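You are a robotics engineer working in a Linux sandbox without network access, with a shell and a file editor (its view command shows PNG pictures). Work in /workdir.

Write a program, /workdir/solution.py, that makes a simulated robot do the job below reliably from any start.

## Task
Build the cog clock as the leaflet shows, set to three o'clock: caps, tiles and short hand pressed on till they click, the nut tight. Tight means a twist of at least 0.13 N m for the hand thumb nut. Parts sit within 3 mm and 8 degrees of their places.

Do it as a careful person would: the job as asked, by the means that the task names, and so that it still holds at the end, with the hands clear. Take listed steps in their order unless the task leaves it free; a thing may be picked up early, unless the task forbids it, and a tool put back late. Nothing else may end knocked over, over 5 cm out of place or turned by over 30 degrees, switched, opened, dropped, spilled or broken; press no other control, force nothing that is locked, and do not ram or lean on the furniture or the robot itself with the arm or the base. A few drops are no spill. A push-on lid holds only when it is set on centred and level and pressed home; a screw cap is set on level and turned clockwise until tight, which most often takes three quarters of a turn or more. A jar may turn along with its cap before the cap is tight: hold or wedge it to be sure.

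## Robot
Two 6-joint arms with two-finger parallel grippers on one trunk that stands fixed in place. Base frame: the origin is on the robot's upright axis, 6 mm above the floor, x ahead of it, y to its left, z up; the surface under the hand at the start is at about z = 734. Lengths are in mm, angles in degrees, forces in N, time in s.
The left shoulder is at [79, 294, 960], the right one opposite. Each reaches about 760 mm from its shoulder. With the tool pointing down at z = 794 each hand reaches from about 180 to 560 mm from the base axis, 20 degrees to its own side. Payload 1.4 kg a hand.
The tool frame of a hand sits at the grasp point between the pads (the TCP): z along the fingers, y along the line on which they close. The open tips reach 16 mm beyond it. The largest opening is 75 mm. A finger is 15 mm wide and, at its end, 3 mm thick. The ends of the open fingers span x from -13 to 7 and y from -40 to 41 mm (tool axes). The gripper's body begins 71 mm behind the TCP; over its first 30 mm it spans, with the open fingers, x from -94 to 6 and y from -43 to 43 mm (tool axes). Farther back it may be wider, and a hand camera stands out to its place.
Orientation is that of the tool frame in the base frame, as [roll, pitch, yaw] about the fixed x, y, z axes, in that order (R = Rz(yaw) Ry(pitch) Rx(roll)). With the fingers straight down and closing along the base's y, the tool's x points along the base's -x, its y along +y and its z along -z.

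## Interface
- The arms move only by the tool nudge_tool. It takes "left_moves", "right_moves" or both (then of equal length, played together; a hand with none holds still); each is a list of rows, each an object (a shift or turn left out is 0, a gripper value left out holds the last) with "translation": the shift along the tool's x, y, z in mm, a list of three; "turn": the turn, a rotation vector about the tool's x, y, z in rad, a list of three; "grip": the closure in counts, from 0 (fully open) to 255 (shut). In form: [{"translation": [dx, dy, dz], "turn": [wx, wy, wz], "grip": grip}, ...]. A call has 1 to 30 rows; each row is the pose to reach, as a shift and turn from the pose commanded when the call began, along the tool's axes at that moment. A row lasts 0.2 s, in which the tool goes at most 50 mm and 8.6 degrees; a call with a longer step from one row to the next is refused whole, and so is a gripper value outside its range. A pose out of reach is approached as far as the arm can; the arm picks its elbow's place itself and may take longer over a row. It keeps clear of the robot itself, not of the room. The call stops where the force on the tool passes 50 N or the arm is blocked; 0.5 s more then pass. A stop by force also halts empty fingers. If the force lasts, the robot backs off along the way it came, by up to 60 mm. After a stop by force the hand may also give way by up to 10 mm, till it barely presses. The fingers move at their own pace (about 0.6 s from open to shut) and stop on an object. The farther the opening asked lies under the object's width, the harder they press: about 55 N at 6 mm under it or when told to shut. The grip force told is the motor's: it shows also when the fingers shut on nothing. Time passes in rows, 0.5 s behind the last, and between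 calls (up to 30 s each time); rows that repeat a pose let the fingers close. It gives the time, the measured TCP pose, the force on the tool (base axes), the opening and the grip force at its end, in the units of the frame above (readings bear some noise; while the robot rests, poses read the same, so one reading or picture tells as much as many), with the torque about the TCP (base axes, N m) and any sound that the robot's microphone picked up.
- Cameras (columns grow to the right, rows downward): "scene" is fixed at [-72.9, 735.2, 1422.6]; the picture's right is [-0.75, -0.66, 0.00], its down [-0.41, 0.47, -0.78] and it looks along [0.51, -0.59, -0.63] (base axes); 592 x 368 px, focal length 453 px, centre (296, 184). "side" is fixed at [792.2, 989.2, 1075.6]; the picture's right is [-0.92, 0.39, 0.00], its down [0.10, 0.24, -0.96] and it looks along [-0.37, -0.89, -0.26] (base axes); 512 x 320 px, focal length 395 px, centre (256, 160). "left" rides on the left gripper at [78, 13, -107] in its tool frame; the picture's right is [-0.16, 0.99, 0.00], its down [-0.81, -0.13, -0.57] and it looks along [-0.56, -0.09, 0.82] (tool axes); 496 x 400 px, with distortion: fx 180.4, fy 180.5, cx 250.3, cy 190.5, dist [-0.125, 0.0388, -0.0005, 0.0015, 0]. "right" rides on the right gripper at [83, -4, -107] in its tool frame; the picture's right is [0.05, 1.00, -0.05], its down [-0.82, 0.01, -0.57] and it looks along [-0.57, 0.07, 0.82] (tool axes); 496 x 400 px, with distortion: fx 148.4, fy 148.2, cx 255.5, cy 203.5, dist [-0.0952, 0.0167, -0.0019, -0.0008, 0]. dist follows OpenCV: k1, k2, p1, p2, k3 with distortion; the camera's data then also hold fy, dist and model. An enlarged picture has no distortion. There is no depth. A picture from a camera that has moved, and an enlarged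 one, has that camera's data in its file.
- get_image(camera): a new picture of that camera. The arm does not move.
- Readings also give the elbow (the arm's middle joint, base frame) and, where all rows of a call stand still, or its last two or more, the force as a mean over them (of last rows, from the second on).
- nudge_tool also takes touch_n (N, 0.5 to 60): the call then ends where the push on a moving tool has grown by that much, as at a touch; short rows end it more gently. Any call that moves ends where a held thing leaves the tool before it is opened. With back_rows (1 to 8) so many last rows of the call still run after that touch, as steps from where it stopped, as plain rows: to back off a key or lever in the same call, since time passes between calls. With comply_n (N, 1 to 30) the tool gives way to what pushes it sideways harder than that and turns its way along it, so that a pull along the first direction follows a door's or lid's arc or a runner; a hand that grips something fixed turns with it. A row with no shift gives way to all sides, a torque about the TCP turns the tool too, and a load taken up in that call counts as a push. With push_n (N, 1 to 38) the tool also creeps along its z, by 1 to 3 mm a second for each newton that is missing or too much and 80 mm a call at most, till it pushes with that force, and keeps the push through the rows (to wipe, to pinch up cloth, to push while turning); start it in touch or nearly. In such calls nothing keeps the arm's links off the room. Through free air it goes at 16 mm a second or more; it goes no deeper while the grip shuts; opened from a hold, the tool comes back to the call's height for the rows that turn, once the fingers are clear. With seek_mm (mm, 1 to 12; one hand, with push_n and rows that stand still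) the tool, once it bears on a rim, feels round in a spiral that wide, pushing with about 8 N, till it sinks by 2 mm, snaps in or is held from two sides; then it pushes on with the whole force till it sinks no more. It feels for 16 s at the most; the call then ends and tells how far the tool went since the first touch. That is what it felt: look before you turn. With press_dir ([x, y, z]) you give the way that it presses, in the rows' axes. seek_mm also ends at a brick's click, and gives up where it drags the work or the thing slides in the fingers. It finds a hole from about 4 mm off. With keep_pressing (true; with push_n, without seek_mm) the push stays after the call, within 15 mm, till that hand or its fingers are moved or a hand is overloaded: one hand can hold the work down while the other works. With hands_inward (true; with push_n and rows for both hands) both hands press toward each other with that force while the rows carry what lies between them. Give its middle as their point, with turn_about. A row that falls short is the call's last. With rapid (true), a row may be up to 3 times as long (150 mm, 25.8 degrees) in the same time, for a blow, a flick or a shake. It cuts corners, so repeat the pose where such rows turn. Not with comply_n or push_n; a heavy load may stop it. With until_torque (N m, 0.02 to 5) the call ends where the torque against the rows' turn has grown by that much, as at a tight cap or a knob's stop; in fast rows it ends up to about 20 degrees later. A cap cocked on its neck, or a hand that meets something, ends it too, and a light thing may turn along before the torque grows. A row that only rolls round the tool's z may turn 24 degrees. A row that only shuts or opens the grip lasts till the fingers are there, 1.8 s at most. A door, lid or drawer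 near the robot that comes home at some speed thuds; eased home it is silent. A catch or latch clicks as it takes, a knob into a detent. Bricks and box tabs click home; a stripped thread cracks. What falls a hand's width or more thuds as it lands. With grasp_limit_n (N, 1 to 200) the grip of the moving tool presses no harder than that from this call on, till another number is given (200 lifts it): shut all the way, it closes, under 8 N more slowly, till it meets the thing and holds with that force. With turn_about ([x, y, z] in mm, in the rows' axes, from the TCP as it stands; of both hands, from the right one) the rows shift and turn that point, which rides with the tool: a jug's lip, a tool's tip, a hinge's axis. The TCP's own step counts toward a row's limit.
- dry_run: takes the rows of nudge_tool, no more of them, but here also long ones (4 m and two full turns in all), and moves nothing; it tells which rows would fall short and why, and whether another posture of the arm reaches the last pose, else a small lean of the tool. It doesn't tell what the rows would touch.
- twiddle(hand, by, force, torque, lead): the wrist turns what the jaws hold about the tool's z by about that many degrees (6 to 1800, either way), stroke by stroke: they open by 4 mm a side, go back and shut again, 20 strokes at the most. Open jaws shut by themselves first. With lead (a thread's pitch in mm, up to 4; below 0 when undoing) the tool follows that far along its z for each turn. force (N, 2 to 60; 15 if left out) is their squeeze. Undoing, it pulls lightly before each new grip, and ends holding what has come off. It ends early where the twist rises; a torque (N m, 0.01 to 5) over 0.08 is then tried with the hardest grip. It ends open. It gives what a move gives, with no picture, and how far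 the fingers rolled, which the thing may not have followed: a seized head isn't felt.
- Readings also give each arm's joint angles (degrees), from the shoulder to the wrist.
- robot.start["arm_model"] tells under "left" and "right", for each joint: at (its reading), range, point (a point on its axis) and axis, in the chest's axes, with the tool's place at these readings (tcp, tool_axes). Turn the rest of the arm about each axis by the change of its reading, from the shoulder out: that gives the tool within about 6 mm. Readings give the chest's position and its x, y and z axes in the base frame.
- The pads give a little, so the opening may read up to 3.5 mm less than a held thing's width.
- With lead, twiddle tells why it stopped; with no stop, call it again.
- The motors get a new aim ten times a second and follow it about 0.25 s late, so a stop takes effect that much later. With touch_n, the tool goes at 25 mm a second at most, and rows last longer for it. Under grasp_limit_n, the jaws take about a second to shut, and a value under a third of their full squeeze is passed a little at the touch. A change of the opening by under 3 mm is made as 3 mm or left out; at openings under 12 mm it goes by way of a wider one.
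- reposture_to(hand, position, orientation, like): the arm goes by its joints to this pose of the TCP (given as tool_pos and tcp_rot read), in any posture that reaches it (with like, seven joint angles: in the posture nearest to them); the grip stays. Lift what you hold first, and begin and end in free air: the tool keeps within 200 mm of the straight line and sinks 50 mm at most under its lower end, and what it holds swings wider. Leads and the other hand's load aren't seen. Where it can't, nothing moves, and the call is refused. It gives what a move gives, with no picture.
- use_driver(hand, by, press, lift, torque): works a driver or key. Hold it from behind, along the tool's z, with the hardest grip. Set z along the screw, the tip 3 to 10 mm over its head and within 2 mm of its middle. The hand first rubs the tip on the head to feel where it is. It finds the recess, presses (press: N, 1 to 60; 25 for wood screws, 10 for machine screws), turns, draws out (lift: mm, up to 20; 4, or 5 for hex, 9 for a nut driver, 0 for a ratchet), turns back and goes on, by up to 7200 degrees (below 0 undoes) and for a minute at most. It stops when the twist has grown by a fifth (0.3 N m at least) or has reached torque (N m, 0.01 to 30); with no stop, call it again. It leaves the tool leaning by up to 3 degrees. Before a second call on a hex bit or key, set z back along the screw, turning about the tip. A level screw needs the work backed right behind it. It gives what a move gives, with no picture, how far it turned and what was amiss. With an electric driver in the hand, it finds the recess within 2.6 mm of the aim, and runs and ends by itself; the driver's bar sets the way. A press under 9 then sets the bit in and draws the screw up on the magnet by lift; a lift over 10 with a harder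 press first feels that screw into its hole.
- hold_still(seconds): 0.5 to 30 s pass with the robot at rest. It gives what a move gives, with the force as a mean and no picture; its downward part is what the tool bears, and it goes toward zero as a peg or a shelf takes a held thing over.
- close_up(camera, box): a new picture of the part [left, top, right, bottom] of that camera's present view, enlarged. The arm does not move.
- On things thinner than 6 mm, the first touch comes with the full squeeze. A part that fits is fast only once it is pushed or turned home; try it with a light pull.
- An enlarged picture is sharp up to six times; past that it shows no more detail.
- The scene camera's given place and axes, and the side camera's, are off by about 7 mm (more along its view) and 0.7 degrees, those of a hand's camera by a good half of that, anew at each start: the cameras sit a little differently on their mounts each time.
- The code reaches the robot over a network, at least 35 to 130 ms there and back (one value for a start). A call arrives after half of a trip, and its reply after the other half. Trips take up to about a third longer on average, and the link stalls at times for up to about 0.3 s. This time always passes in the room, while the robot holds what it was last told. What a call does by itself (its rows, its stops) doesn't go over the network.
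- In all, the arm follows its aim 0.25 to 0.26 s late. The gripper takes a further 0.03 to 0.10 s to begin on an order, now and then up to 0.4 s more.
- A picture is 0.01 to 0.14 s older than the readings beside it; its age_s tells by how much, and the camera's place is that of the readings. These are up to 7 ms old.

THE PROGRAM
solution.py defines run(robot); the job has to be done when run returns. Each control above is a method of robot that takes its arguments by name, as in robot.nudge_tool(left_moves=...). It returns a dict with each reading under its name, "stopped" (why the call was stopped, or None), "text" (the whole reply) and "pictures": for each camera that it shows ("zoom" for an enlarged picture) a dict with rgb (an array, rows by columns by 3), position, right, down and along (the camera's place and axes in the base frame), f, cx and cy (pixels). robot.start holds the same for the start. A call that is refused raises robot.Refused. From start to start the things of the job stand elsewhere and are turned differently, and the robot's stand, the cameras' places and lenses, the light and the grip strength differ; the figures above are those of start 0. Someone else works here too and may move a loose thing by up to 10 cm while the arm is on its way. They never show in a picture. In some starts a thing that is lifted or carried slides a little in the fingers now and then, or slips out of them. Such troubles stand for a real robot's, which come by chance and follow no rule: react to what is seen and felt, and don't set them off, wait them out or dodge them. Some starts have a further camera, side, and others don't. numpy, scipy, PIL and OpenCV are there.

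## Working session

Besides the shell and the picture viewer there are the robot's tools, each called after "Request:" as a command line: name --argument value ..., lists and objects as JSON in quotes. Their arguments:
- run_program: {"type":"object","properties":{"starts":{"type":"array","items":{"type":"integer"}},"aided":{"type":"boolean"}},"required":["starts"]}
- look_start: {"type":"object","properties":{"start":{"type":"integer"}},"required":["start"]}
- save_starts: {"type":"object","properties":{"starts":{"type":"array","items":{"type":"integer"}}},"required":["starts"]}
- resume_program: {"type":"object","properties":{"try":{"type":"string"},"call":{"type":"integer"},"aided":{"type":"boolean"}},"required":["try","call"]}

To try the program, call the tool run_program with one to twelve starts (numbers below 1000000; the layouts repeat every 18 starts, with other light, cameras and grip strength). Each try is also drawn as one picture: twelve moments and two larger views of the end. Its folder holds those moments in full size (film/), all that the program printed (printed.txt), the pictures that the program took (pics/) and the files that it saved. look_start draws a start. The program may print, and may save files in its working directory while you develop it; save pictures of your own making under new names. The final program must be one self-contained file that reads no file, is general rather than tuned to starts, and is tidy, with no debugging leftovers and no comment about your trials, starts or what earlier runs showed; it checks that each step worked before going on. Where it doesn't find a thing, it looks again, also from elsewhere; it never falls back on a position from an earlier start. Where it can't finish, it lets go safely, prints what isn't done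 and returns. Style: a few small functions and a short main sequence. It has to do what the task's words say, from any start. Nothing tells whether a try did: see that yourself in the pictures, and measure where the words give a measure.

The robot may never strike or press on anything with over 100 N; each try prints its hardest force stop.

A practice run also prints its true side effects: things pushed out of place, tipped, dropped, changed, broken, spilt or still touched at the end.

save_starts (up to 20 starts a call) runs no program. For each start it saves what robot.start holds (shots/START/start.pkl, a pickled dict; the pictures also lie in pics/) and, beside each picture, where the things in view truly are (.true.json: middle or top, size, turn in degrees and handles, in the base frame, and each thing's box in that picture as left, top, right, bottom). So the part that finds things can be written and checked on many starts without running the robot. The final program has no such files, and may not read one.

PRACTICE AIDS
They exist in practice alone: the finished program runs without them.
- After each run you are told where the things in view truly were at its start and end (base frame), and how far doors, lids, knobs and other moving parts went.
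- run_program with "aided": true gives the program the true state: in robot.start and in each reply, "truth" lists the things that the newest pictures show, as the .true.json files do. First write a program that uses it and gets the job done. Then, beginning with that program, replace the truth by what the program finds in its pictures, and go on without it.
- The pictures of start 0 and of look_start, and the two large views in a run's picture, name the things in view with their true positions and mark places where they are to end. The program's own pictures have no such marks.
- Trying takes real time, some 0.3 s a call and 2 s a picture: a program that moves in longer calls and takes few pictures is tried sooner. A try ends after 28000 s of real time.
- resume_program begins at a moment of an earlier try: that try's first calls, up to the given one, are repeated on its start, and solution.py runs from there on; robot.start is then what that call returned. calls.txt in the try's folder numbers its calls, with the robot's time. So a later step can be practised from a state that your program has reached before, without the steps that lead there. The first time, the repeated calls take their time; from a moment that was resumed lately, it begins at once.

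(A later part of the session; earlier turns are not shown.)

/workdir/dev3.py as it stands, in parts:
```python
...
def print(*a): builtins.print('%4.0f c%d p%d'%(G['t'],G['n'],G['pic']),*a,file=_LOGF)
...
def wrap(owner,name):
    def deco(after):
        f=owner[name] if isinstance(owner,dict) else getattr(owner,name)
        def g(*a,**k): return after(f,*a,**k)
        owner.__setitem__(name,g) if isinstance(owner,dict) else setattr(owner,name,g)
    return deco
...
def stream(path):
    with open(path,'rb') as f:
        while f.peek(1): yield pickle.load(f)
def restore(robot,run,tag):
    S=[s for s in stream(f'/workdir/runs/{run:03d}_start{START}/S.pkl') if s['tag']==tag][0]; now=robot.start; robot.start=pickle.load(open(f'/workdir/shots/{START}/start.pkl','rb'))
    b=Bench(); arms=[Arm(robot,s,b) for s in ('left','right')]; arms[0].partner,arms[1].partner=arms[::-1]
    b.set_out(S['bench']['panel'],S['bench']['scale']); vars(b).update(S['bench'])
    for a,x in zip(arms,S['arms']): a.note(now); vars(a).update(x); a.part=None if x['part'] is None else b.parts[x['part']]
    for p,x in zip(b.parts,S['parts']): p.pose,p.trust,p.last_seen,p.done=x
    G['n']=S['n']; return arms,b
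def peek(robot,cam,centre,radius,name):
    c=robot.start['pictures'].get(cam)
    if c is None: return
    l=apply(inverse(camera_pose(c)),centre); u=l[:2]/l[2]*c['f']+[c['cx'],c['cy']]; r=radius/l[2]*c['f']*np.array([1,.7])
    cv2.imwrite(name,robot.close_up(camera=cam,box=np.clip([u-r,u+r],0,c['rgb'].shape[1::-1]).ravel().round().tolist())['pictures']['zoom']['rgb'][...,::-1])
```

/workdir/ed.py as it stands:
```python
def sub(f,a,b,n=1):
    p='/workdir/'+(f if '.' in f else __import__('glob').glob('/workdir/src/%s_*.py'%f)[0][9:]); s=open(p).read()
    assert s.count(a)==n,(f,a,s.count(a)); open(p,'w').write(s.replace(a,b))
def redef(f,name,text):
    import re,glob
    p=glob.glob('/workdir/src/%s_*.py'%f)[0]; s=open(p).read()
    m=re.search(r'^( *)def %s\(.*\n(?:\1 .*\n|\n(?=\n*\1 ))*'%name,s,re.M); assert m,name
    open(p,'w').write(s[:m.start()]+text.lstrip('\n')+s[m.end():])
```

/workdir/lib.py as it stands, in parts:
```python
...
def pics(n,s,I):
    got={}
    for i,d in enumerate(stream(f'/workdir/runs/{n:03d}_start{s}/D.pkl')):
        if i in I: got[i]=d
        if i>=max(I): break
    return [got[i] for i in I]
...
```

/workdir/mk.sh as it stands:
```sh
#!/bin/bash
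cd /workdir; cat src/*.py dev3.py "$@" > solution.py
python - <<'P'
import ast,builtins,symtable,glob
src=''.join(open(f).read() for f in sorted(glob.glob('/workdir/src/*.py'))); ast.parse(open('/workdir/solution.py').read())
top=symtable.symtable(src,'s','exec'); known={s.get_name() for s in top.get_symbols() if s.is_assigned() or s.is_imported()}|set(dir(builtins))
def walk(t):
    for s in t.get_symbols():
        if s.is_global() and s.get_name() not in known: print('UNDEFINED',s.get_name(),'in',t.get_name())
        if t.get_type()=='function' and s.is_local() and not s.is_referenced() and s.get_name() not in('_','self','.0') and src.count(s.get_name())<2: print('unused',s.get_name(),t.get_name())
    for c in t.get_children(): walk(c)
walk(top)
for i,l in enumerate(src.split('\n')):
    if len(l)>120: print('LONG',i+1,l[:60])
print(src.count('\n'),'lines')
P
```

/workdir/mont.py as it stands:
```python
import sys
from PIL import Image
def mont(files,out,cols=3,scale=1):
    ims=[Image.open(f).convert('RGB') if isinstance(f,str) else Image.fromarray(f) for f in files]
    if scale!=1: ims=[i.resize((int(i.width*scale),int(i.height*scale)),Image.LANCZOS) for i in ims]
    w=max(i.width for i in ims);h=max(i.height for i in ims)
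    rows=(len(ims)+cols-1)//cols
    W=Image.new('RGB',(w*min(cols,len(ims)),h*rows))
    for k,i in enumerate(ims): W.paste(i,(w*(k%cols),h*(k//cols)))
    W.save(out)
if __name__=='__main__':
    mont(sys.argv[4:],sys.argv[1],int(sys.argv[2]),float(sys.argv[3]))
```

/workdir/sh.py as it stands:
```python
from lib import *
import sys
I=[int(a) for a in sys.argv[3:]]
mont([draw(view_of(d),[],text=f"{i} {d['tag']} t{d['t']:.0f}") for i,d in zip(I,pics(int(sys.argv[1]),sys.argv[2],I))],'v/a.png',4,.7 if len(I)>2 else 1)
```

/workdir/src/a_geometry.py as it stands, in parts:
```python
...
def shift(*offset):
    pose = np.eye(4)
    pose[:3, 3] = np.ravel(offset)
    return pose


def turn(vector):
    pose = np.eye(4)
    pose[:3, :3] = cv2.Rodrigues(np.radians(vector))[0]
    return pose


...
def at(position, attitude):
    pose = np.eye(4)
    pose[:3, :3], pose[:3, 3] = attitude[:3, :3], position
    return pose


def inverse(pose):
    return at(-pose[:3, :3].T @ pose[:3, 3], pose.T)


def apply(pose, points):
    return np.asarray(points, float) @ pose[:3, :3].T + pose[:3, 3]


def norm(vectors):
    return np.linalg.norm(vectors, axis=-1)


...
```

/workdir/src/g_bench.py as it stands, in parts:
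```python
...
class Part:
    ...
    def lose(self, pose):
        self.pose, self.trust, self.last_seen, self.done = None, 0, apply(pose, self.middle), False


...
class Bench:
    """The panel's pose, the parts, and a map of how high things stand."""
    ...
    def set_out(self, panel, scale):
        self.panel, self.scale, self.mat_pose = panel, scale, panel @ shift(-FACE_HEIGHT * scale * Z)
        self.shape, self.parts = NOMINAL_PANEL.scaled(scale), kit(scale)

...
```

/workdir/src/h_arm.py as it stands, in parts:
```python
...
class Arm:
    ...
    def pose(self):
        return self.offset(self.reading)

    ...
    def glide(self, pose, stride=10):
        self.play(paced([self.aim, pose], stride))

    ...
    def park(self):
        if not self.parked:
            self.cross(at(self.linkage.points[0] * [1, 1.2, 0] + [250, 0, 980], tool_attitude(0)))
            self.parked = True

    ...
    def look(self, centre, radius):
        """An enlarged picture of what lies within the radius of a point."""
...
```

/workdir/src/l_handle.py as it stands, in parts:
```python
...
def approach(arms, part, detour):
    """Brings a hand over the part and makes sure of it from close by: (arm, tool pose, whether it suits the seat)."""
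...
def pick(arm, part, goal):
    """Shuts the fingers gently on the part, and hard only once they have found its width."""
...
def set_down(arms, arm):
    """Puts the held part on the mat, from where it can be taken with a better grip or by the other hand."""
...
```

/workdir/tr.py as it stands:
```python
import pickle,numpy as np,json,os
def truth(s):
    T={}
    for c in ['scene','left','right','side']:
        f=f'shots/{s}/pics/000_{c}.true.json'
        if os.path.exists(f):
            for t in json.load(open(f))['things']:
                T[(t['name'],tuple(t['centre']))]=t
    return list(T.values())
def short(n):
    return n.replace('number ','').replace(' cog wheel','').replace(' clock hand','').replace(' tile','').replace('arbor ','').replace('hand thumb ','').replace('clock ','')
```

View /workdir/v/a.png

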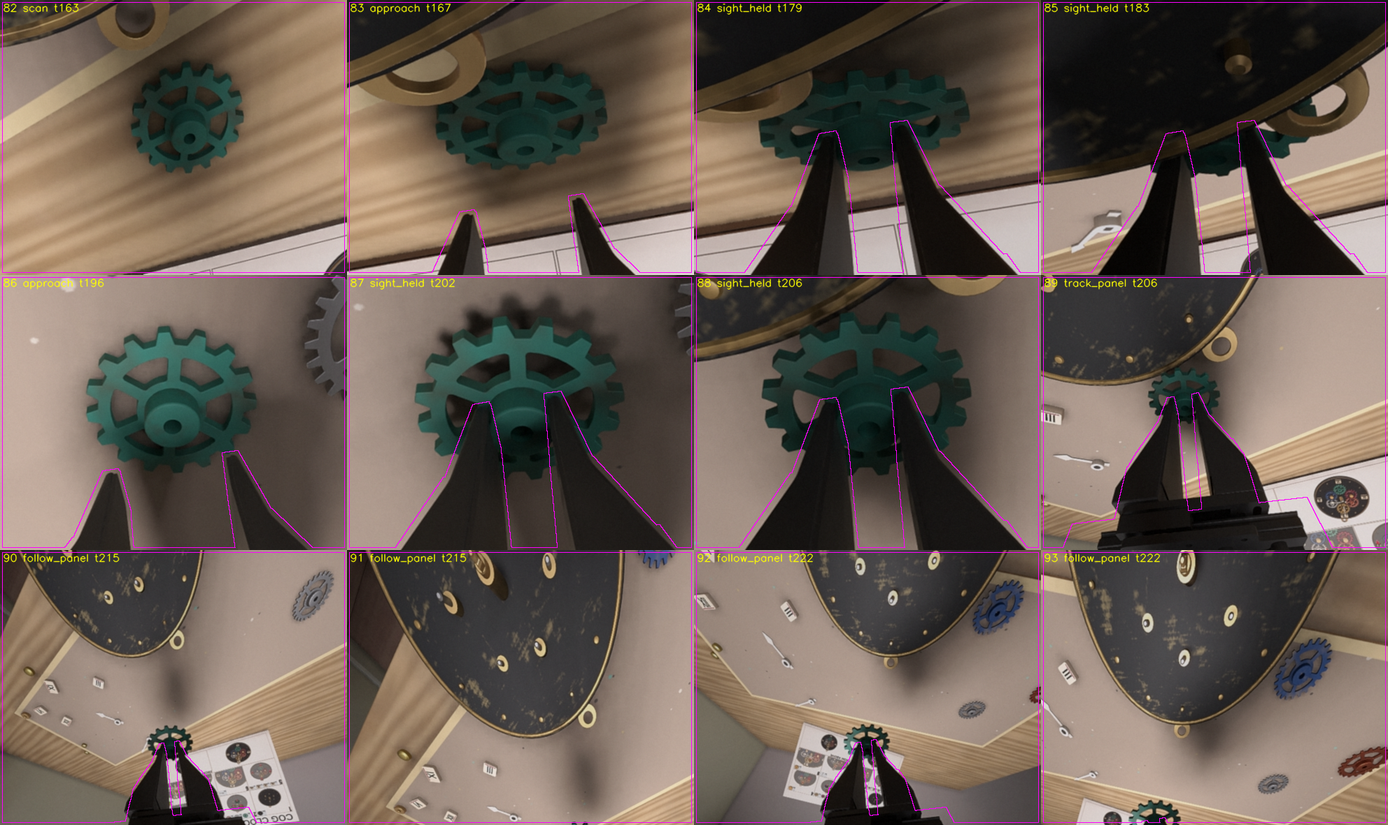

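View /workdir/runs/047_start89/film.png

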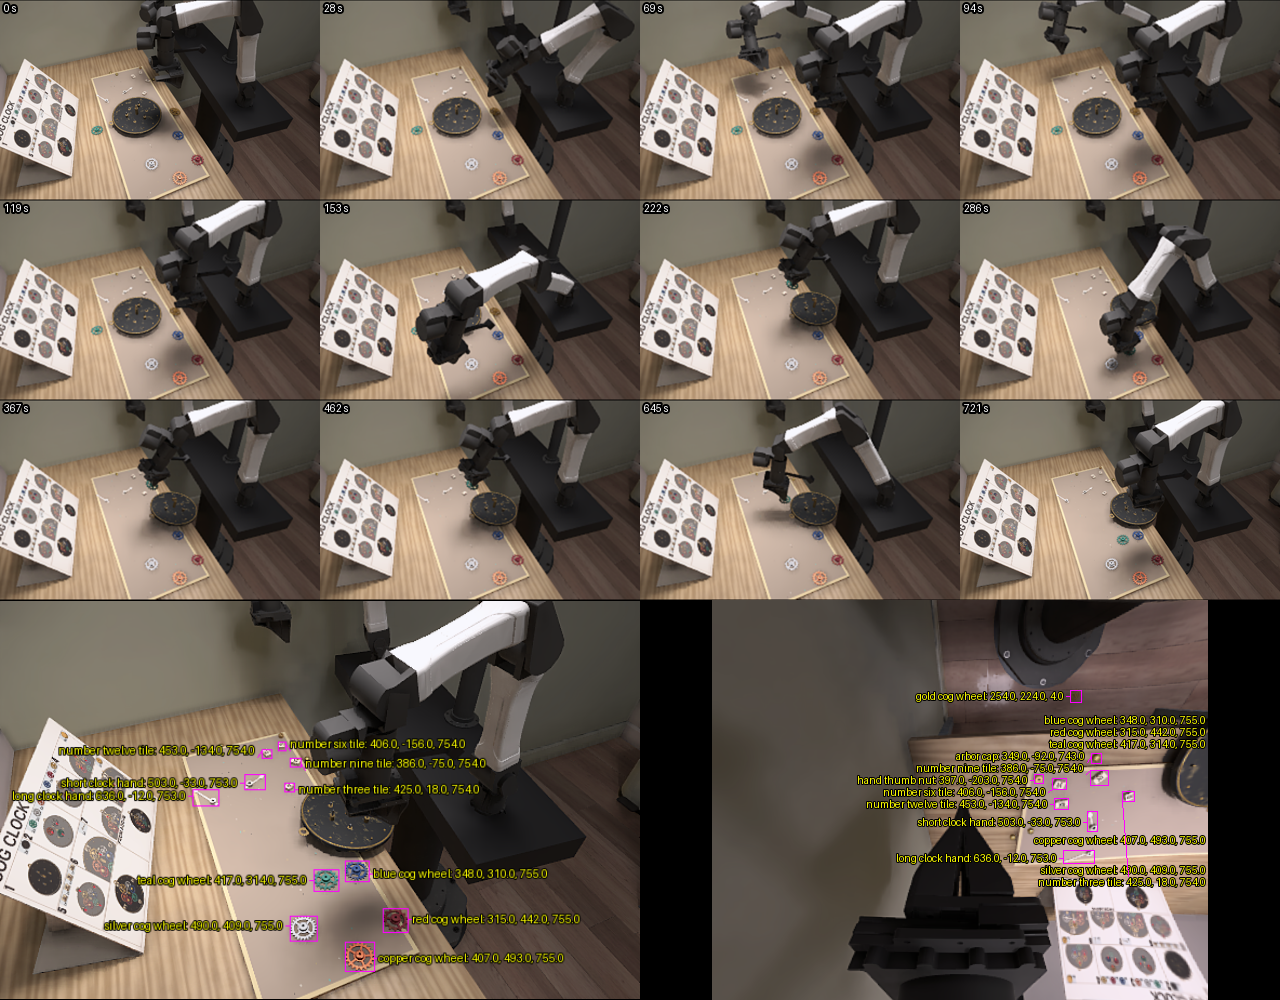

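```bash
cd /workdir && grep -v "   no \|creep" runs/047_start84/log.txt | awk '$1>=630 && $1<=720' | cut -c1-150; grep "  panel " runs/047_start84/log.txt | awk '{print}' | cut -c1-80 | tail -12; head -1 runs/047_start84/log.txt; python sh.py 47 84 198 199 200 201 202 203 204 205 206 207
```

```text
 632 c416 p198   id tile VI [ 328. -123.] z+3.0 tilt 1 ( tile VI 0.60 tile VI 0.59 )
 640 c422 p199   held 0.60 0.60 vis 1.0 open 17.4/11.7 16.8/56.9 [ 0.3  0.   0.2 -0.1 -0.1  0.6]
 640 c422 p199   seatcost 0.6 j4 95
 646 c425 p199 DROP tile VI [ 87.6 -96.3  15.6]
 646 c425 p199 Trying again: injected slip.
 646 c425 p199 Trying again: the tile VI is not in the fingers.
 646 c425 p199  search tile VI [336.  -69.1 797.3]
 655 c429 p201   id tile VI [339. -69.] z-1.7 tilt 0 ( tile VI 0.65 tile XII 0.33 )
 655 c429 p201  plan right lean 5/5 j4 105 direct cost 7.8
 659 c431 p202   id tile VI [339. -69.] z-1.5 tilt 0 ( tile VI 0.63 tile VI 0.63 )
 672 c443 p203   held 0.54 0.54 vis 1.0 open 22.6/13.5 22.3/54.4 [ 0.4 -0.1  0.6  0.  -0.2 -0.2]
 672 c443 p203   seatcost 1.7 j4 81
 675 c445 p204   held 0.27 0.51 vis 1.0 open 22.6/13.5 22.3/53.3 [ 0.6  0.3  2.9 -1.5 11.2  0. ]
 685 c450 p207   panel 0.45 [-48.8  19.  -21.2]
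 685 c450 p207 Trying again: the panel was not to be seen at its place.
 698 c454 p207  set down tile VI [ 404.  -146.8  753.8]
 698 c454 p207  plan right lean 15/15 j4 110 direct cost 0.3
 703 c456 p208   id tile VI [ 405. -147.] z-2.1 tilt 0 ( tile VI 0.64 tile VI 0.64 )
 709 c461 p209   held 0.50 0.50 vis 1.0 open 17.1/15.6 16.8/57.1 [-0.   0.  -0.1 -0.   0.2 -0.3]
 709 c461 p209   seatcost 1.0 j4 60
 714 c464 p211   seat 0.59 0.40 [ 2.4  0.6 14.   0.  -0.7  0.5] F [1.8 2.5 1.3]
 718 c467 p213   seat 0.60 0.39 [-0.9  2.   6.1  0.3  0.2  0.2] F [-5.7 -6.9  6.3]
 685 c450 p207   panel 0.45 [-48.8  19.  -21.2]
 890 c564 p243   panel 0.47 [-8.7 -1.1  0.6]
1030 c636 p270   panel 0.51 [-81.6 -74.2  -5.2]
  76 c47 p23 calibrated [439.4  10.4 776.9  -0.    0.  -95. ] 0.969 [ 0.1 -0.1  0.2  1.3 -0.9  0.9] [ 0.4  0.2 -0.2  2.9  3.  -1.7]
```

View /workdir/v/a.png

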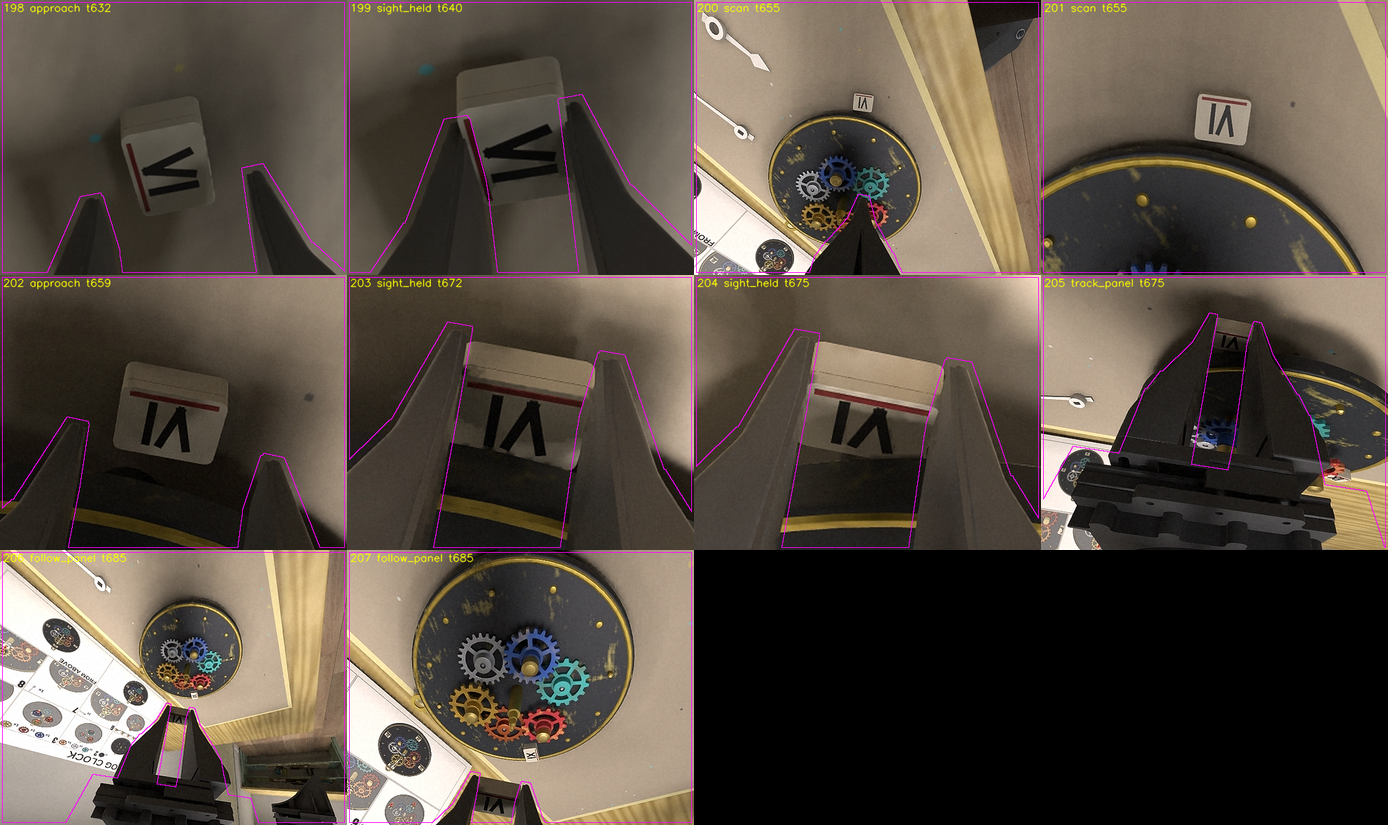

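Request:
save_starts --starts '[89,84,79,85]'

```text
shots/89: start.pkl, pics/000_scene.true.json, pics/000_right.true.json, pics/000_left.true.json, pics/000_side.true.json
shots/84: start.pkl, pics/000_scene.true.json, pics/000_right.true.json, pics/000_left.true.json, pics/000_side.true.json
shots/79: start.pkl, pics/000_scene.true.json, pics/000_right.true.json, pics/000_left.true.json, pics/000_side.true.json
shots/85: start.pkl, pics/000_scene.true.json, pics/000_right.true.json, pics/000_left.true.json, pics/000_side.true.json
```

```bash
cd /workdir && sed -n 260,277p runs/042_start86/log.txt | cut -c1-140; grep -v "   no \|creep" runs/047_start84/log.txt | awk '$1>=936 && $1<=1035' | cut -c1-150; python sh.py 42 86 253 254 255 256; cp v/a.png v/b.png;  python sh.py 47 84 265 266 267 268; python -c "
import cv2,numpy as np
cv2.imwrite('v/a.png',np.vstack([cv2.imread('v/b.png'),cv2.imread('v/a.png')]))"; cat > an48.py <<'E'
from lib import *
for run,s,i in ((42,86,256),(47,89,84),(47,84,203),(47,84,268)):
    d,=pics(run,s,[i]); b=Bench(); b.set_out(d['panel'],d['scale']); p=[p for p in b.parts if p.name==d['part']][0]
    q=apply(inverse(b.panel)@d['tool']@d['hold'],p.points); j=norm(q[:,:2]).argmin(); print(s,p.name,'nearest',q[j],'r %.1f'%norm(q[j,:2]),'rim %.1f'%(120*b.scale))
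E
python an48.py
```

```text
 785 c527 p251 PART long hand
 785 c527 p251  plan right lean 40/40 j4 48 STAGED cost 6.9
 795 c530 p252   id long hand [659. -67.] z-3.5 tilt 1 ( long hand 0.33 long hand 0.28 )
 798 c532 p252   creep [-2.5 -0.9  1. ] 1 [-0.2 -0.4  0.2] F [-11.4  -4.1   1.9]
 802 c535 p253   held 0.22 0.22 0.27 vis 1.0 open 16.8/14.6 16.8/51.9 [-0.4  0.  -0.3  6.3  0.   7.5]
 802 c535 p253   seatcost inf j4 14
 810 c539 p253  set down long hand [430.5 -25.8 766.6]
 810 c539 p253  plan left lean 15/15 j4 69 direct cost 0.3
 821 c542 p254   id long hand [431. -32.] z-2.7 tilt 1 ( long hand 0.42 long hand 0.42 )
 821 c542 p254  plan left lean 15/16 j4 67 direct cost 0.5
 824 c544 p255   id long hand [428. -33.] z-2.4 tilt 1 ( long hand 0.42 long hand 0.42 )
 828 c546 p255   creep [-1.3 -0.1  1.3] 1 [-0.8 -0.3 -0.2] F [-1.8  2.6  1.7]
 831 c549 p256   held 0.25 0.25 0.27 vis 1.0 open 16.8/8.5 16.8/52.4 [-0.6  0.  -0.6 -0.6 -0.3 -0.3]
 831 c549 p256   seatcost 0.2 j4 56
 835 c551 p257   held 0.29 0.20 vis 1.0 open 16.8/8.5 16.8/51.3 [ 0.1  0.1  0.2  0.3  1.8 -0.5]
 835 c552 p258   panel 0.06 [0. 0. 0.]
 835 c552 p258 Trying again: the panel is not to be made out.
 848 c553 p258    ! nudge_tool heard: pop
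 936 c594 p255 DROP long hand [84.4 75.7 25.6]
 936 c594 p255 Trying again: injected slip.
 936 c594 p255 Trying again: the long hand is not in the fingers.
 936 c594 p255  search long hand [500.5 -45.9 806.4]
 939 c598 p258   id long hand [505. -72.] z-2.9 tilt 1 ( long hand 0.57 nut 0.03 )
 939 c598 p258  plan left lean 25/26 j4 46 direct cost 5.6
 952 c601 p259  search long hand [505.  -71.8 750.9]
 962 c605 p261   id long hand [503. -74.] z-3.4 tilt 1 ( long hand 0.57 nut 0.01 )
 962 c605 p261  plan left lean 25/26 j4 48 direct cost 5.7
 974 c608 p262  search long hand [503.1 -74.2 750.4]
 985 c612 p264   id long hand [503. -74.] z-3.3 tilt 1 ( long hand 0.58 nut 0.00 )
 985 c612 p264  plan left lean 25/25 j4 48 direct cost 5.7
1009 c627 p266   held 0.25 0.25 0.26 vis 1.0 open 16.2/11.7 15.7/51.5 [-1.5  0.1 -1.5  0.  -0.7  0. ]
1009 c627 p266   seatcost 1.1 j4 94
1013 c629 p267   held 0.29 0.36 vis 1.0 open 16.2/11.7 15.4/50.0 [-1.6  0.3 -1.4  0.2 -1.2 -0.2]
1026 c631 p268    ! nudge_tool heard: thud | stopped in row 5 (left hand): the held thing left the tool; the commanded pose is now the measured one
1030 c636 p270   panel 0.51 [-81.6 -74.2  -5.2]
1030 c636 p270 Trying again: the panel was not to be seen at its place.
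1030 c636 p270 Trying again: the long hand is not in the fingers.
1030 c636 p270  search long hand [430.6  75.3 987.1]
86 long hand nearest [126.81 -36.08 -15.17] r 131.8 rim 118.0
89 teal cog nearest [  3.54 157.7  -24.95] r 157.7 rim 110.9
84 tile VI nearest [ 84.11 -74.56 -19.89] r 112.4 rim 116.3
84 long hand nearest [ 0.92 -0.24 71.79] r 1.0 rim 116.3
```

View /workdir/v/a.png

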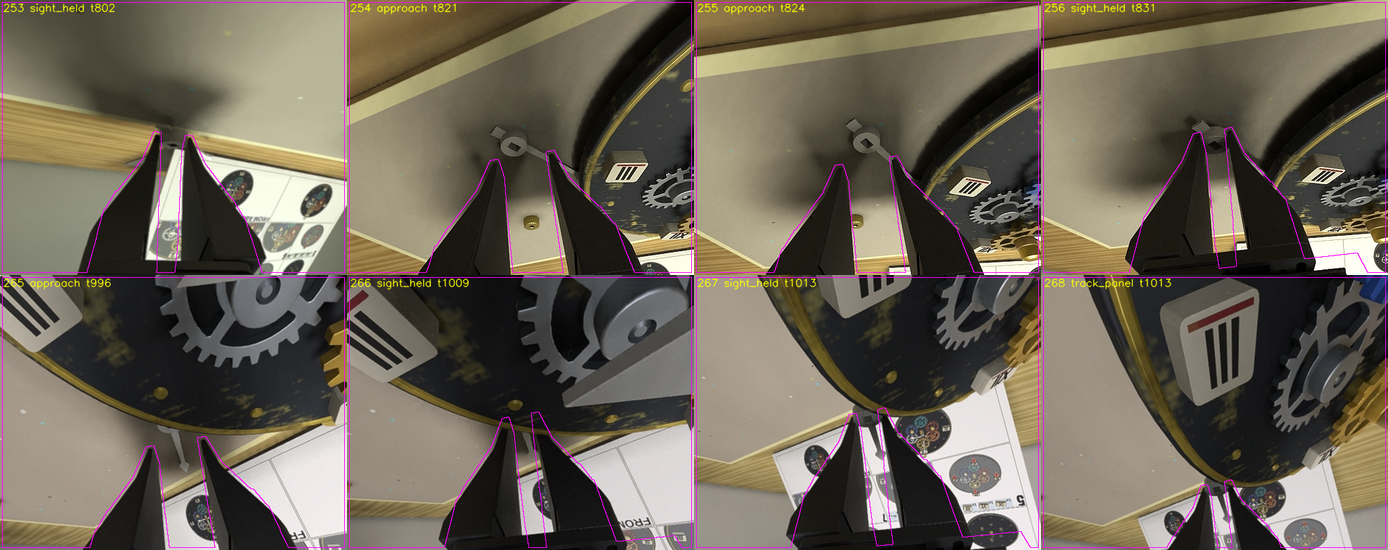

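```bash
cd /workdir && cat > t32.py <<'E'
def main(robot):
    arms,b=restore(robot,42,'long hand'); L,R=arms
    d=[d for i,d in zip(range(257),stream('/workdir/runs/042_start86/D.pkl'))][-1]; p=b.parts[14]
    for a in arms: a.order,a.order_known=a.reading,False
    L.parked,R.parked,L.jaws,L.part,L.hold=False,True,0,p,d['hold']; p.lose(L.pose@L.hold)
    c=apply(L.pose@L.hold,(80,0,0))
    for k in range(6):
        r=robot.get_image(camera='left'); print(k,[(t['name'][:12],t['centre'],t.get('turn')) for t in r['truth'] if t['name'].startswith(('long','number three','number nine','clock panel'))])
        L.look(c,90); peek(robot,'scene',c,130,f'k{k}.png'); L.glide(shift(10*Z)@L.aim,4)
E
./mk.sh t32.py
```

```text
1695 lines
```

Request:
resume_program --try "042_start86" --call 549 --aided true

```text
start 86: the program ran to its end; ended at 840 s after 24 calls; force stops 0; side effects: cogs long is still touched; picture: runs/049_start86/film.png
truly, at the start (base frame, mm): copper cog wheel middle [516.0, 353.0, 765.0], turned -136.0 degrees; silver cog wheel middle [411.0, 388.0, 765.0], turned -19.0 degrees; teal cog wheel middle [705.0, 320.0, 761.0], turned -27.0 degrees; gold cog wheel middle [643.0, 397.0, 765.0], turned 110.0 degrees; red cog wheel middle [407.0, 295.0, 765.0], turned 173.0 degrees; blue cog wheel middle [532.0, 450.0, 765.0], turned 79.0 degrees; long clock hand middle [685.0, -57.0, 763.0], turned 44.0 degrees; arbor cap middle [499.0, -92.0, 765.0], turned -91.0 degrees; arbor cap middle [603.0, -124.0, 765.0], turned -154.0 degrees; arbor cap middle [364.0, -180.0, 755.0], turned -99.0 degrees; number twelve tile middle [429.0, -234.0, 764.0], turned -166.0 degrees; number three tile middle [435.0, -80.0, 764.0],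 turned -28.0 degrees; number six tile middle [419.0, -170.0, 764.0], turned -95.0 degrees; number nine tile middle [365.0, -241.0, 759.0], turned 100.0 degrees; short clock hand middle [364.0, -122.0, 764.0], turned 172.0 degrees; hand thumb nut middle [545.0, -67.0, 764.0], turned -179.0 degrees
truly, at the end (base frame, mm): copper cog wheel middle [538.0, 148.0, 803.0], turned 170.0 degrees; silver cog wheel middle [500.0, 76.0, 827.0], turned -80.0 degrees; teal cog wheel middle [453.0, 145.0, 815.0], turned -92.0 degrees; gold cog wheel middle [543.0, 104.0, 827.0], turned 59.0 degrees; red cog wheel middle [495.0, 174.0, 815.0], turned 135.0 degrees; blue cog wheel middle [458.0, 101.0, 839.0], turned 8.0 degrees; long clock hand middle [460.0, -19.0, 828.0], turned 33.0 degrees; arbor cap middle [497.0, 176.0, 826.0], turned -86.0 degrees; arbor cap middle [544.0, 107.0, 838.0], turned -107.0 degrees; arbor cap middle [460.0, 104.0, 850.0], turned -133.0 degrees; number twelve tile middle [583.0, 78.0, 813.0], turned -117.0 degrees; number three tile middle [455.0, 40.0, 841.0], turned -117.0 degrees; number six tile middle [411.0, 166.0, 813.0], turned -117.0 degrees; number nine tile middle [539.0, 205.0, 786.0], turned -117.0 degrees; short clock hand middle [492.0, 114.0, 857.0], turned -117.0 degrees; hand thumb nut middle [545.0, -67.0, 764.0], turned -179.0 degrees
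```

```bash
cd /workdir && cat runs/048_start86/log.txt | cut -c1-260; python sh.py 48 86 0 1 2 3 4 5
```

```text
cat: runs/048_start86/log.txt: No such file or directory
Traceback (most recent call last):
  File "/workdir/sh.py", line 4, in <module>
    mont([draw(view_of(d),[],text=f"{i} {d['tag']} t{d['t']:.0f}") for i,d in zip(I,pics(int(sys.argv[1]),sys.argv[2],I))],'v/a.png',4,.7 if len(I)>2 else 1)
                                                                                    ~~~~^^^^^^^^^^^^^^^^^^^^^^^^^^^^^^^^
  File "/workdir/lib.py", line 40, in pics
    for i,d in enumerate(stream(f'/workdir/runs/{n:03d}_start{s}/D.pkl')):
               ~~~~~~~~~^^^^^^^^^^^^^^^^^^^^^^^^^^^^^^^^^^^^^^^^^^^^^^^^^
  File "/workdir/lib.py", line 34, in stream
    with open(path,'rb') as f:
         ~~~~^^^^^^^^^^^
FileNotFoundError: [Errno 2] No such file or directory: '/workdir/runs/048_start86/D.pkl'
```

View /workdir/v/a.png

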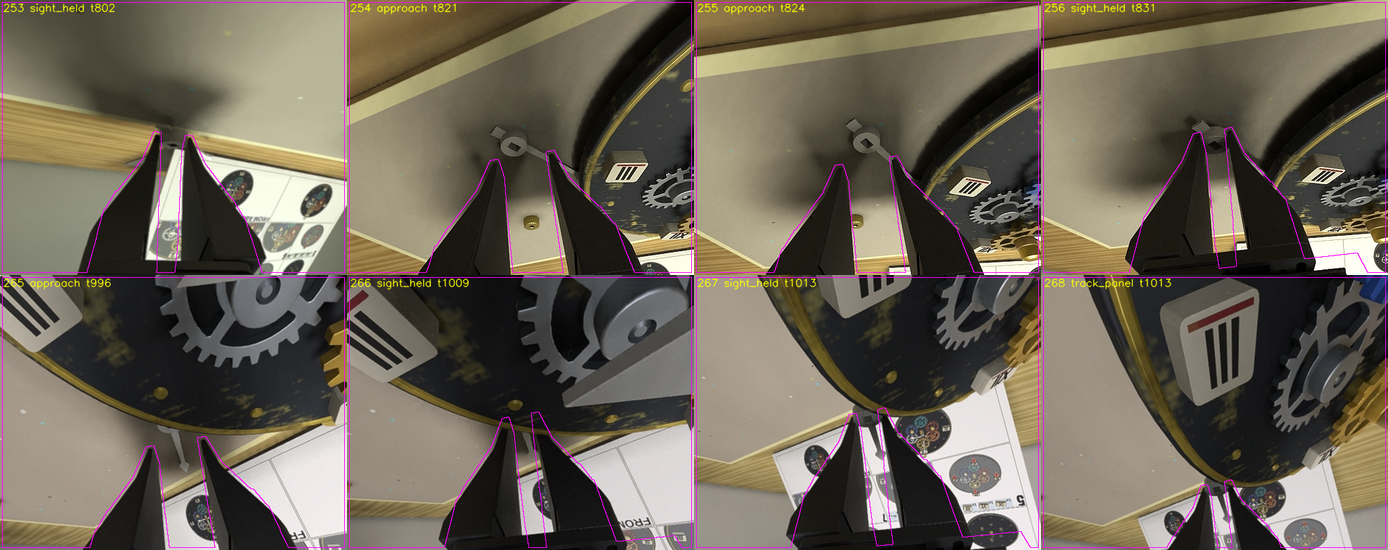

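```bash
cd /workdir && cat runs/049_start86/log.txt | cut -c1-260; python sh.py 49 86 0 1 2 3 4 5; python -c "
import cv2,numpy as np
a=cv2.imread('v/a.png'); b=np.hstack([cv2.imread(f'runs/049_start86/k{k}.png') for k in (0,1,2,5)]); b=cv2.resize(b,None,fx=a.shape[1]/b.shape[1],fy=a.shape[1]/b.shape[1])
cv2.imwrite('v/a.png',np.vstack([a,b]))"
```

```text
   0 c528 p-1    ! get_image taken
   0 c528 p-1 0 [('long clock h', [464.0, -20.0, 773.0], None), ('number three', [455.0, 25.0, 792.0], None), ('number nine ', [535.0, 200.0, 792.0], None)]
 832 c532 p0    ! get_image taken
 832 c532 p0 1 [('long clock h', [462.0, -20.0, 780.0], None), ('number three', [454.0, 25.0, 794.0], None), ('number nine ', [535.0, 200.0, 792.0], None)]
 834 c536 p1    ! get_image taken
 834 c536 p1 2 [('long clock h', [461.0, -19.0, 790.0], None), ('number three', [453.0, 27.0, 805.0], None), ('number nine ', [536.0, 201.0, 791.0], None)]
 835 c540 p2    ! get_image taken
 835 c540 p2 3 [('long clock h', [460.0, -18.0, 800.0], None), ('number three', [452.0, 30.0, 815.0], None), ('number nine ', [537.0, 202.0, 789.0], None)]
 837 c544 p3    ! get_image taken
 837 c544 p3 4 [('long clock h', [458.0, -18.0, 809.0], None), ('number three', [452.0, 33.0, 823.0], None), ('number nine ', [537.0, 203.0, 788.0], None)]
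 838 c548 p4    ! get_image taken
 838 c548 p4 5 [('long clock h', [459.0, -18.0, 819.0], None), ('number three', [453.0, 36.0, 832.0], None), ('number nine ', [538.0, 204.0, 787.0], None)]
 840 c551 p5 END real 33 s, in calls 33, cpu 1 rss 258 panel moved [-3.3  5.5 -0. ]
```

View /workdir/v/a.png

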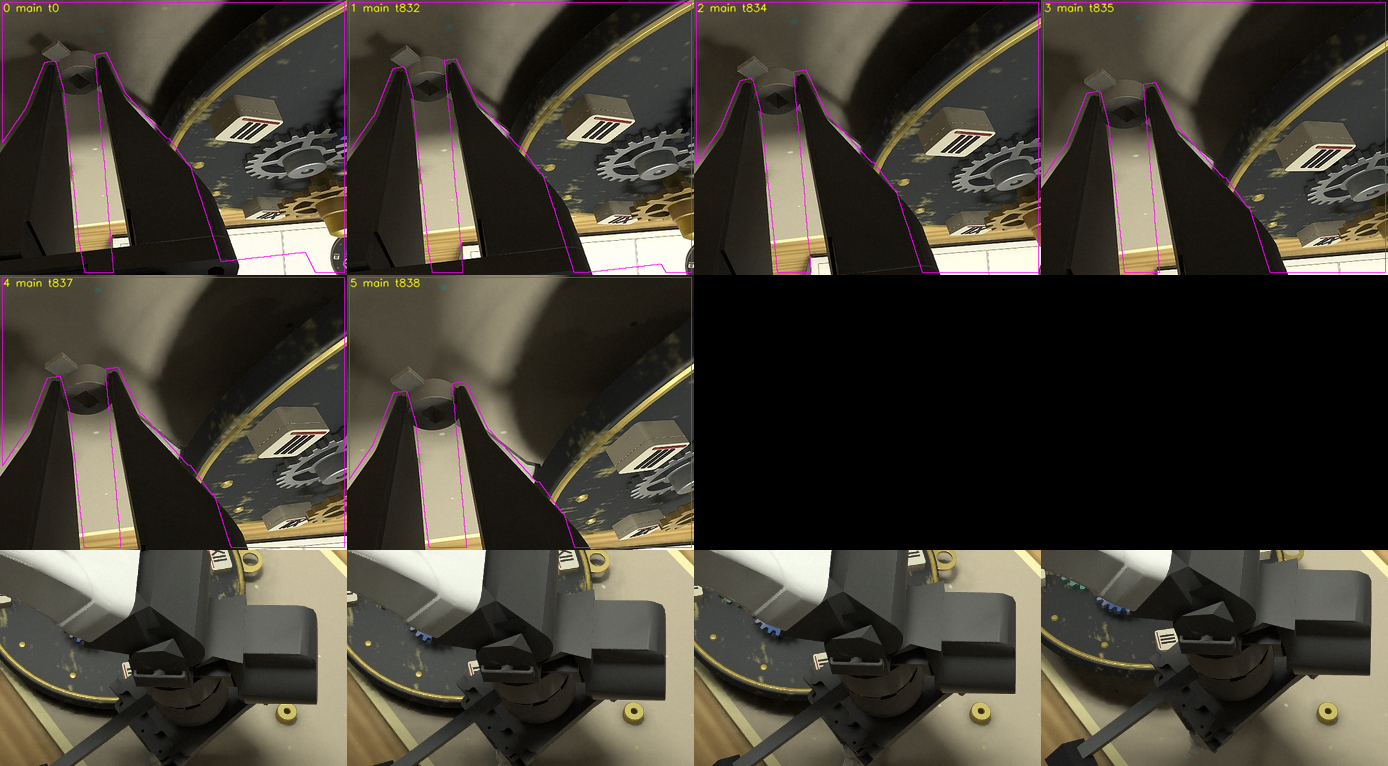

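```bash
cd /workdir; cat > t33.py <<'E'
def tell(robot):
    r=robot._r.get_image(camera='scene'); return [(t['name'][:12],t['centre'],t.get('yaw',t.get('turned'))) for t in r['truth'] if t['name'].startswith(('long','number three','number nine'))]
@wrap(Arm,'play')
def _(f,s,poses,*a,**k):
    if s.part:
        for P in poses: print('    row hub',apply(inverse(s.bench.panel)@P@s.hold,(0,0,0)),'tip',apply(inverse(s.bench.panel)@P@s.hold,(84,0,0)))
    f(s,poses,*a,**k); print(s.side,len(poses),tell(s.robot))
def main(robot):
    arms,b=restore(robot,42,'long hand'); p=b.parts[14]; print(tell(robot))
    a,g,d=approach(arms,p,4); pick(a,p,g); set_down(arms,a); a.park()
E
./mk.sh t33.py
```

```text
1695 lines
```

Request:
resume_program --try "042_start86" --call 527 --aided true

```text
start 86: the program ran to its end; ended at 802 s after 15 calls; force stops 0; side effects: cogs long is still touched; picture: runs/050_start86/film.png
truly, at the start (base frame, mm): copper cog wheel middle [516.0, 353.0, 765.0], turned -136.0 degrees; silver cog wheel middle [411.0, 388.0, 765.0], turned -19.0 degrees; teal cog wheel middle [705.0, 320.0, 761.0], turned -27.0 degrees; gold cog wheel middle [643.0, 397.0, 765.0], turned 110.0 degrees; red cog wheel middle [407.0, 295.0, 765.0], turned 173.0 degrees; blue cog wheel middle [532.0, 450.0, 765.0], turned 79.0 degrees; long clock hand middle [685.0, -57.0, 763.0], turned 44.0 degrees; arbor cap middle [499.0, -92.0, 765.0], turned -91.0 degrees; arbor cap middle [603.0, -124.0, 765.0], turned -154.0 degrees; arbor cap middle [364.0, -180.0, 755.0], turned -99.0 degrees; number twelve tile middle [429.0, -234.0, 764.0], turned -166.0 degrees; number three tile middle [435.0, -80.0, 764.0], turned -28.0 degrees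; number six tile middle [419.0, -170.0, 764.0], turned -95.0 degrees; number nine tile middle [365.0, -241.0, 759.0], turned 100.0 degrees; short clock hand middle [364.0, -122.0, 764.0], turned 172.0 degrees; hand thumb nut middle [545.0, -67.0, 764.0], turned -179.0 degrees
truly, at the end (base frame, mm): copper cog wheel middle [562.0, 168.0, 794.0], turned -162.0 degrees; silver cog wheel middle [561.0, 83.0, 794.0], turned -54.0 degrees; teal cog wheel middle [487.0, 126.0, 794.0], turned -66.0 degrees; gold cog wheel middle [586.0, 125.0, 807.0], turned 86.0 degrees; red cog wheel middle [512.0, 168.0, 807.0], turned 161.0 degrees; blue cog wheel middle [512.0, 83.0, 807.0], turned 36.0 degrees; long clock hand middle [687.0, -58.0, 773.0], turned 47.0 degrees; arbor cap middle [512.0, 168.0, 818.0], turned -61.0 degrees; arbor cap middle [586.0, 125.0, 818.0], turned -81.0 degrees; arbor cap middle [512.0, 83.0, 818.0], turned -106.0 degrees; number twelve tile middle [633.0, 125.0, 792.0], turned -91.0 degrees; number three tile middle [536.0, 29.0, 792.0], turned -90.0 degrees; number six tile middle [440.0, 126.0, 792.0], turned -91.0 degrees; number nine tile middle [537.0, 222.0, 792.0], turned -91.0 degrees; short clock hand middle [536.0, 104.0, 831.0], turned -90.0 degrees; hand thumb nut middle [545.0, -67.0, 764.0], turned -179.0 degrees
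```

```bash
cd /workdir && cat $(ls -d runs/*_start86 | tail -1)/log.txt | cut -c1-200
```

```text
   0 c527 p-1 [('long clock h', [685.0, -57.0, 763.0], 44.0), ('number three', [536.0, 29.0, 792.0], -90.0), ('number nine ', [537.0, 222.0, 792.0], -91.0)]
   0 c527 p-1  plan right lean 40/40 j4 48 STAGED cost 6.9
 790 c528 p-1 left 17 [('long clock h', [685.0, -57.0, 763.0], 44.0), ('number three', [536.0, 29.0, 792.0], -90.0), ('number nine ', [537.0, 222.0, 792.0], -91.0)]
 795 c529 p-1 right 22 [('long clock h', [685.0, -57.0, 763.0], 44.0), ('number three', [536.0, 29.0, 792.0], -90.0), ('number nine ', [537.0, 222.0, 792.0], -91.0)]
 795 c530 p0   id long hand [659. -67.] z-3.3 tilt 1 ( long hand 0.33 long hand 0.11 )
 798 c531 p0 right 6 [('long clock h', [685.0, -57.0, 763.0], 44.0), ('number three', [536.0, 29.0, 792.0], -90.0), ('number nine ', [537.0, 222.0, 792.0], -91.0)]
 798 c532 p0 right 1 [('long clock h', [685.0, -57.0, 763.0], 44.0), ('number three', [536.0, 29.0, 792.0], -90.0), ('number nine ', [537.0, 222.0, 792.0], -91.0)]
 798 c532 p0   creep [-1.6 -1.5  1.9] 1 [-0.9 -0.3 -0.5] F [-10.6  -4.4   2.6]
 800 c533 p0 right 2 [('long clock h', [689.0, -57.0, 766.0], 47.0), ('number three', [536.0, 29.0, 792.0], -90.0), ('number nine ', [537.0, 222.0, 792.0], -91.0)]
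 800 c533 p0     row hub [210.2 117.9 -34.2] tip [152.4 178.9 -34.6]
 800 c533 p0     row hub [210.2 117.9 -34.2] tip [152.4 178.9 -34.6]
 800 c533 p0     row hub [210.2 117.9 -25.2] tip [152.4 178.9 -25.6]
 800 c533 p0     row hub [210.2 117.9 -16.2] tip [152.4 178.9 -16.6]
 802 c534 p0 right 4 [('long clock h', [687.0, -58.0, 774.0], 47.0), ('number three', [536.0, 29.0, 792.0], -90.0), ('number nine ', [537.0, 222.0, 792.0], -91.0)]
 802 c535 p1   held 0.07 0.17 0.31 vis 1.0 open 16.8/14.7 16.8/52.0 [0. 0. 0. 0. 0. 0.]
 802 c535 p1 Traceback (most recent call last):
  File "solution.py", line 1816, in run
    try: (M.get('main') or _run)(Counting(robot))
         ~~~~~~~~~~~~~~~~~~~~~~~^^^^^^^^^^^^^^^^^
  File "solution.py", line 1844, in main
    a,g,d=approach(arms,p,4); pick(a,p,g); set_down(arms,a); a.park()
                              ~~~~^^^^^^^
  File "solution.py", line 1364, in pick
    sight_held(arm, (2, 5))
    ~~~~~~~~~~^^^^^^^^^^^^^
  File "solution.py", line 1722, in g
    def g(*a,**k): return after(f,*a,**k)
                          ~~~~~^^^^^^^^^^
  File "solution.py", line 1764, in _
    try: return f(a,*x)
                ~^^^^^^
  File "solution.py", line 1325, in sight_held
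    raise Setback(f"the {part.name} does not sit right in the fingers")
<run_path>.Setback: the long hand does not sit right in the fingers

 802 c535 p1 END real 15 s, in calls 10, cpu 3 rss 144 panel moved [-3.3  5.5 -0. ]
```

```bash
cd /workdir && python - <<'P'
from ed import *
sub('t33.py','a,g,d=approach(arms,p,4); pick(a,p,g); set_down(arms,a); a.park()','''a,g,d=approach(arms,p,4)
    with contextlib.suppress(Setback): pick(a,p,g)
    h=[d for i,d in zip(range(254),stream('/workdir/runs/042_start86/D.pkl'))][-1]['hold']; a.hold=at(h[:3,3]+[-.4,0,-.3],turn(np.array([6.3,0,7.5]))@h)
    set_down(arms,a); a.park()''')
P
./mk.sh t33.py
```

```text
1695 lines
```

Request:
resume_program --try "042_start86" --call 527 --aided true

```text
start 86: the program ran to its end; ended at 824 s after 34 calls; force stops 0; side effects: none; picture: runs/051_start86/film.png
truly, at the start (base frame, mm): copper cog wheel middle [516.0, 353.0, 765.0], turned -136.0 degrees; silver cog wheel middle [411.0, 388.0, 765.0], turned -19.0 degrees; teal cog wheel middle [705.0, 320.0, 761.0], turned -27.0 degrees; gold cog wheel middle [643.0, 397.0, 765.0], turned 110.0 degrees; red cog wheel middle [407.0, 295.0, 765.0], turned 173.0 degrees; blue cog wheel middle [532.0, 450.0, 765.0], turned 79.0 degrees; long clock hand middle [685.0, -57.0, 763.0], turned 44.0 degrees; arbor cap middle [499.0, -92.0, 765.0], turned -91.0 degrees; arbor cap middle [603.0, -124.0, 765.0], turned -154.0 degrees; arbor cap middle [364.0, -180.0, 755.0], turned -99.0 degrees; number twelve tile middle [429.0, -234.0, 764.0], turned -166.0 degrees; number three tile middle [435.0, -80.0, 764.0], turned -28.0 degrees; number six tile middle [419.0, -170.0, 764.0], turned -95.0 degrees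; number nine tile middle [365.0, -241.0, 759.0], turned 100.0 degrees; short clock hand middle [364.0, -122.0, 764.0], turned 172.0 degrees; hand thumb nut middle [545.0, -67.0, 764.0], turned -179.0 degrees
truly, at the end (base frame, mm): copper cog wheel middle [562.0, 168.0, 794.0], turned -162.0 degrees; silver cog wheel middle [561.0, 83.0, 794.0], turned -54.0 degrees; teal cog wheel middle [487.0, 126.0, 794.0], turned -66.0 degrees; gold cog wheel middle [586.0, 125.0, 807.0], turned 86.0 degrees; red cog wheel middle [512.0, 168.0, 807.0], turned 161.0 degrees; blue cog wheel middle [512.0, 83.0, 807.0], turned 36.0 degrees; long clock hand middle [464.0, -42.0, 763.0], turned 28.0 degrees; arbor cap middle [512.0, 168.0, 818.0], turned -61.0 degrees; arbor cap middle [586.0, 125.0, 818.0], turned -81.0 degrees; arbor cap middle [512.0, 83.0, 818.0], turned -106.0 degrees; number twelve tile middle [633.0, 125.0, 792.0], turned -91.0 degrees; number three tile middle [536.0, 29.0, 792.0], turned -90.0 degrees; number six tile middle [440.0, 126.0, 792.0], turned -91.0 degrees; number nine tile middle [537.0, 222.0, 792.0], turned -91.0 degrees; short clock hand middle [536.0, 104.0, 831.0], turned -90.0 degrees; hand thumb nut middle [545.0, -67.0, 764.0], turned -179.0 degrees
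```

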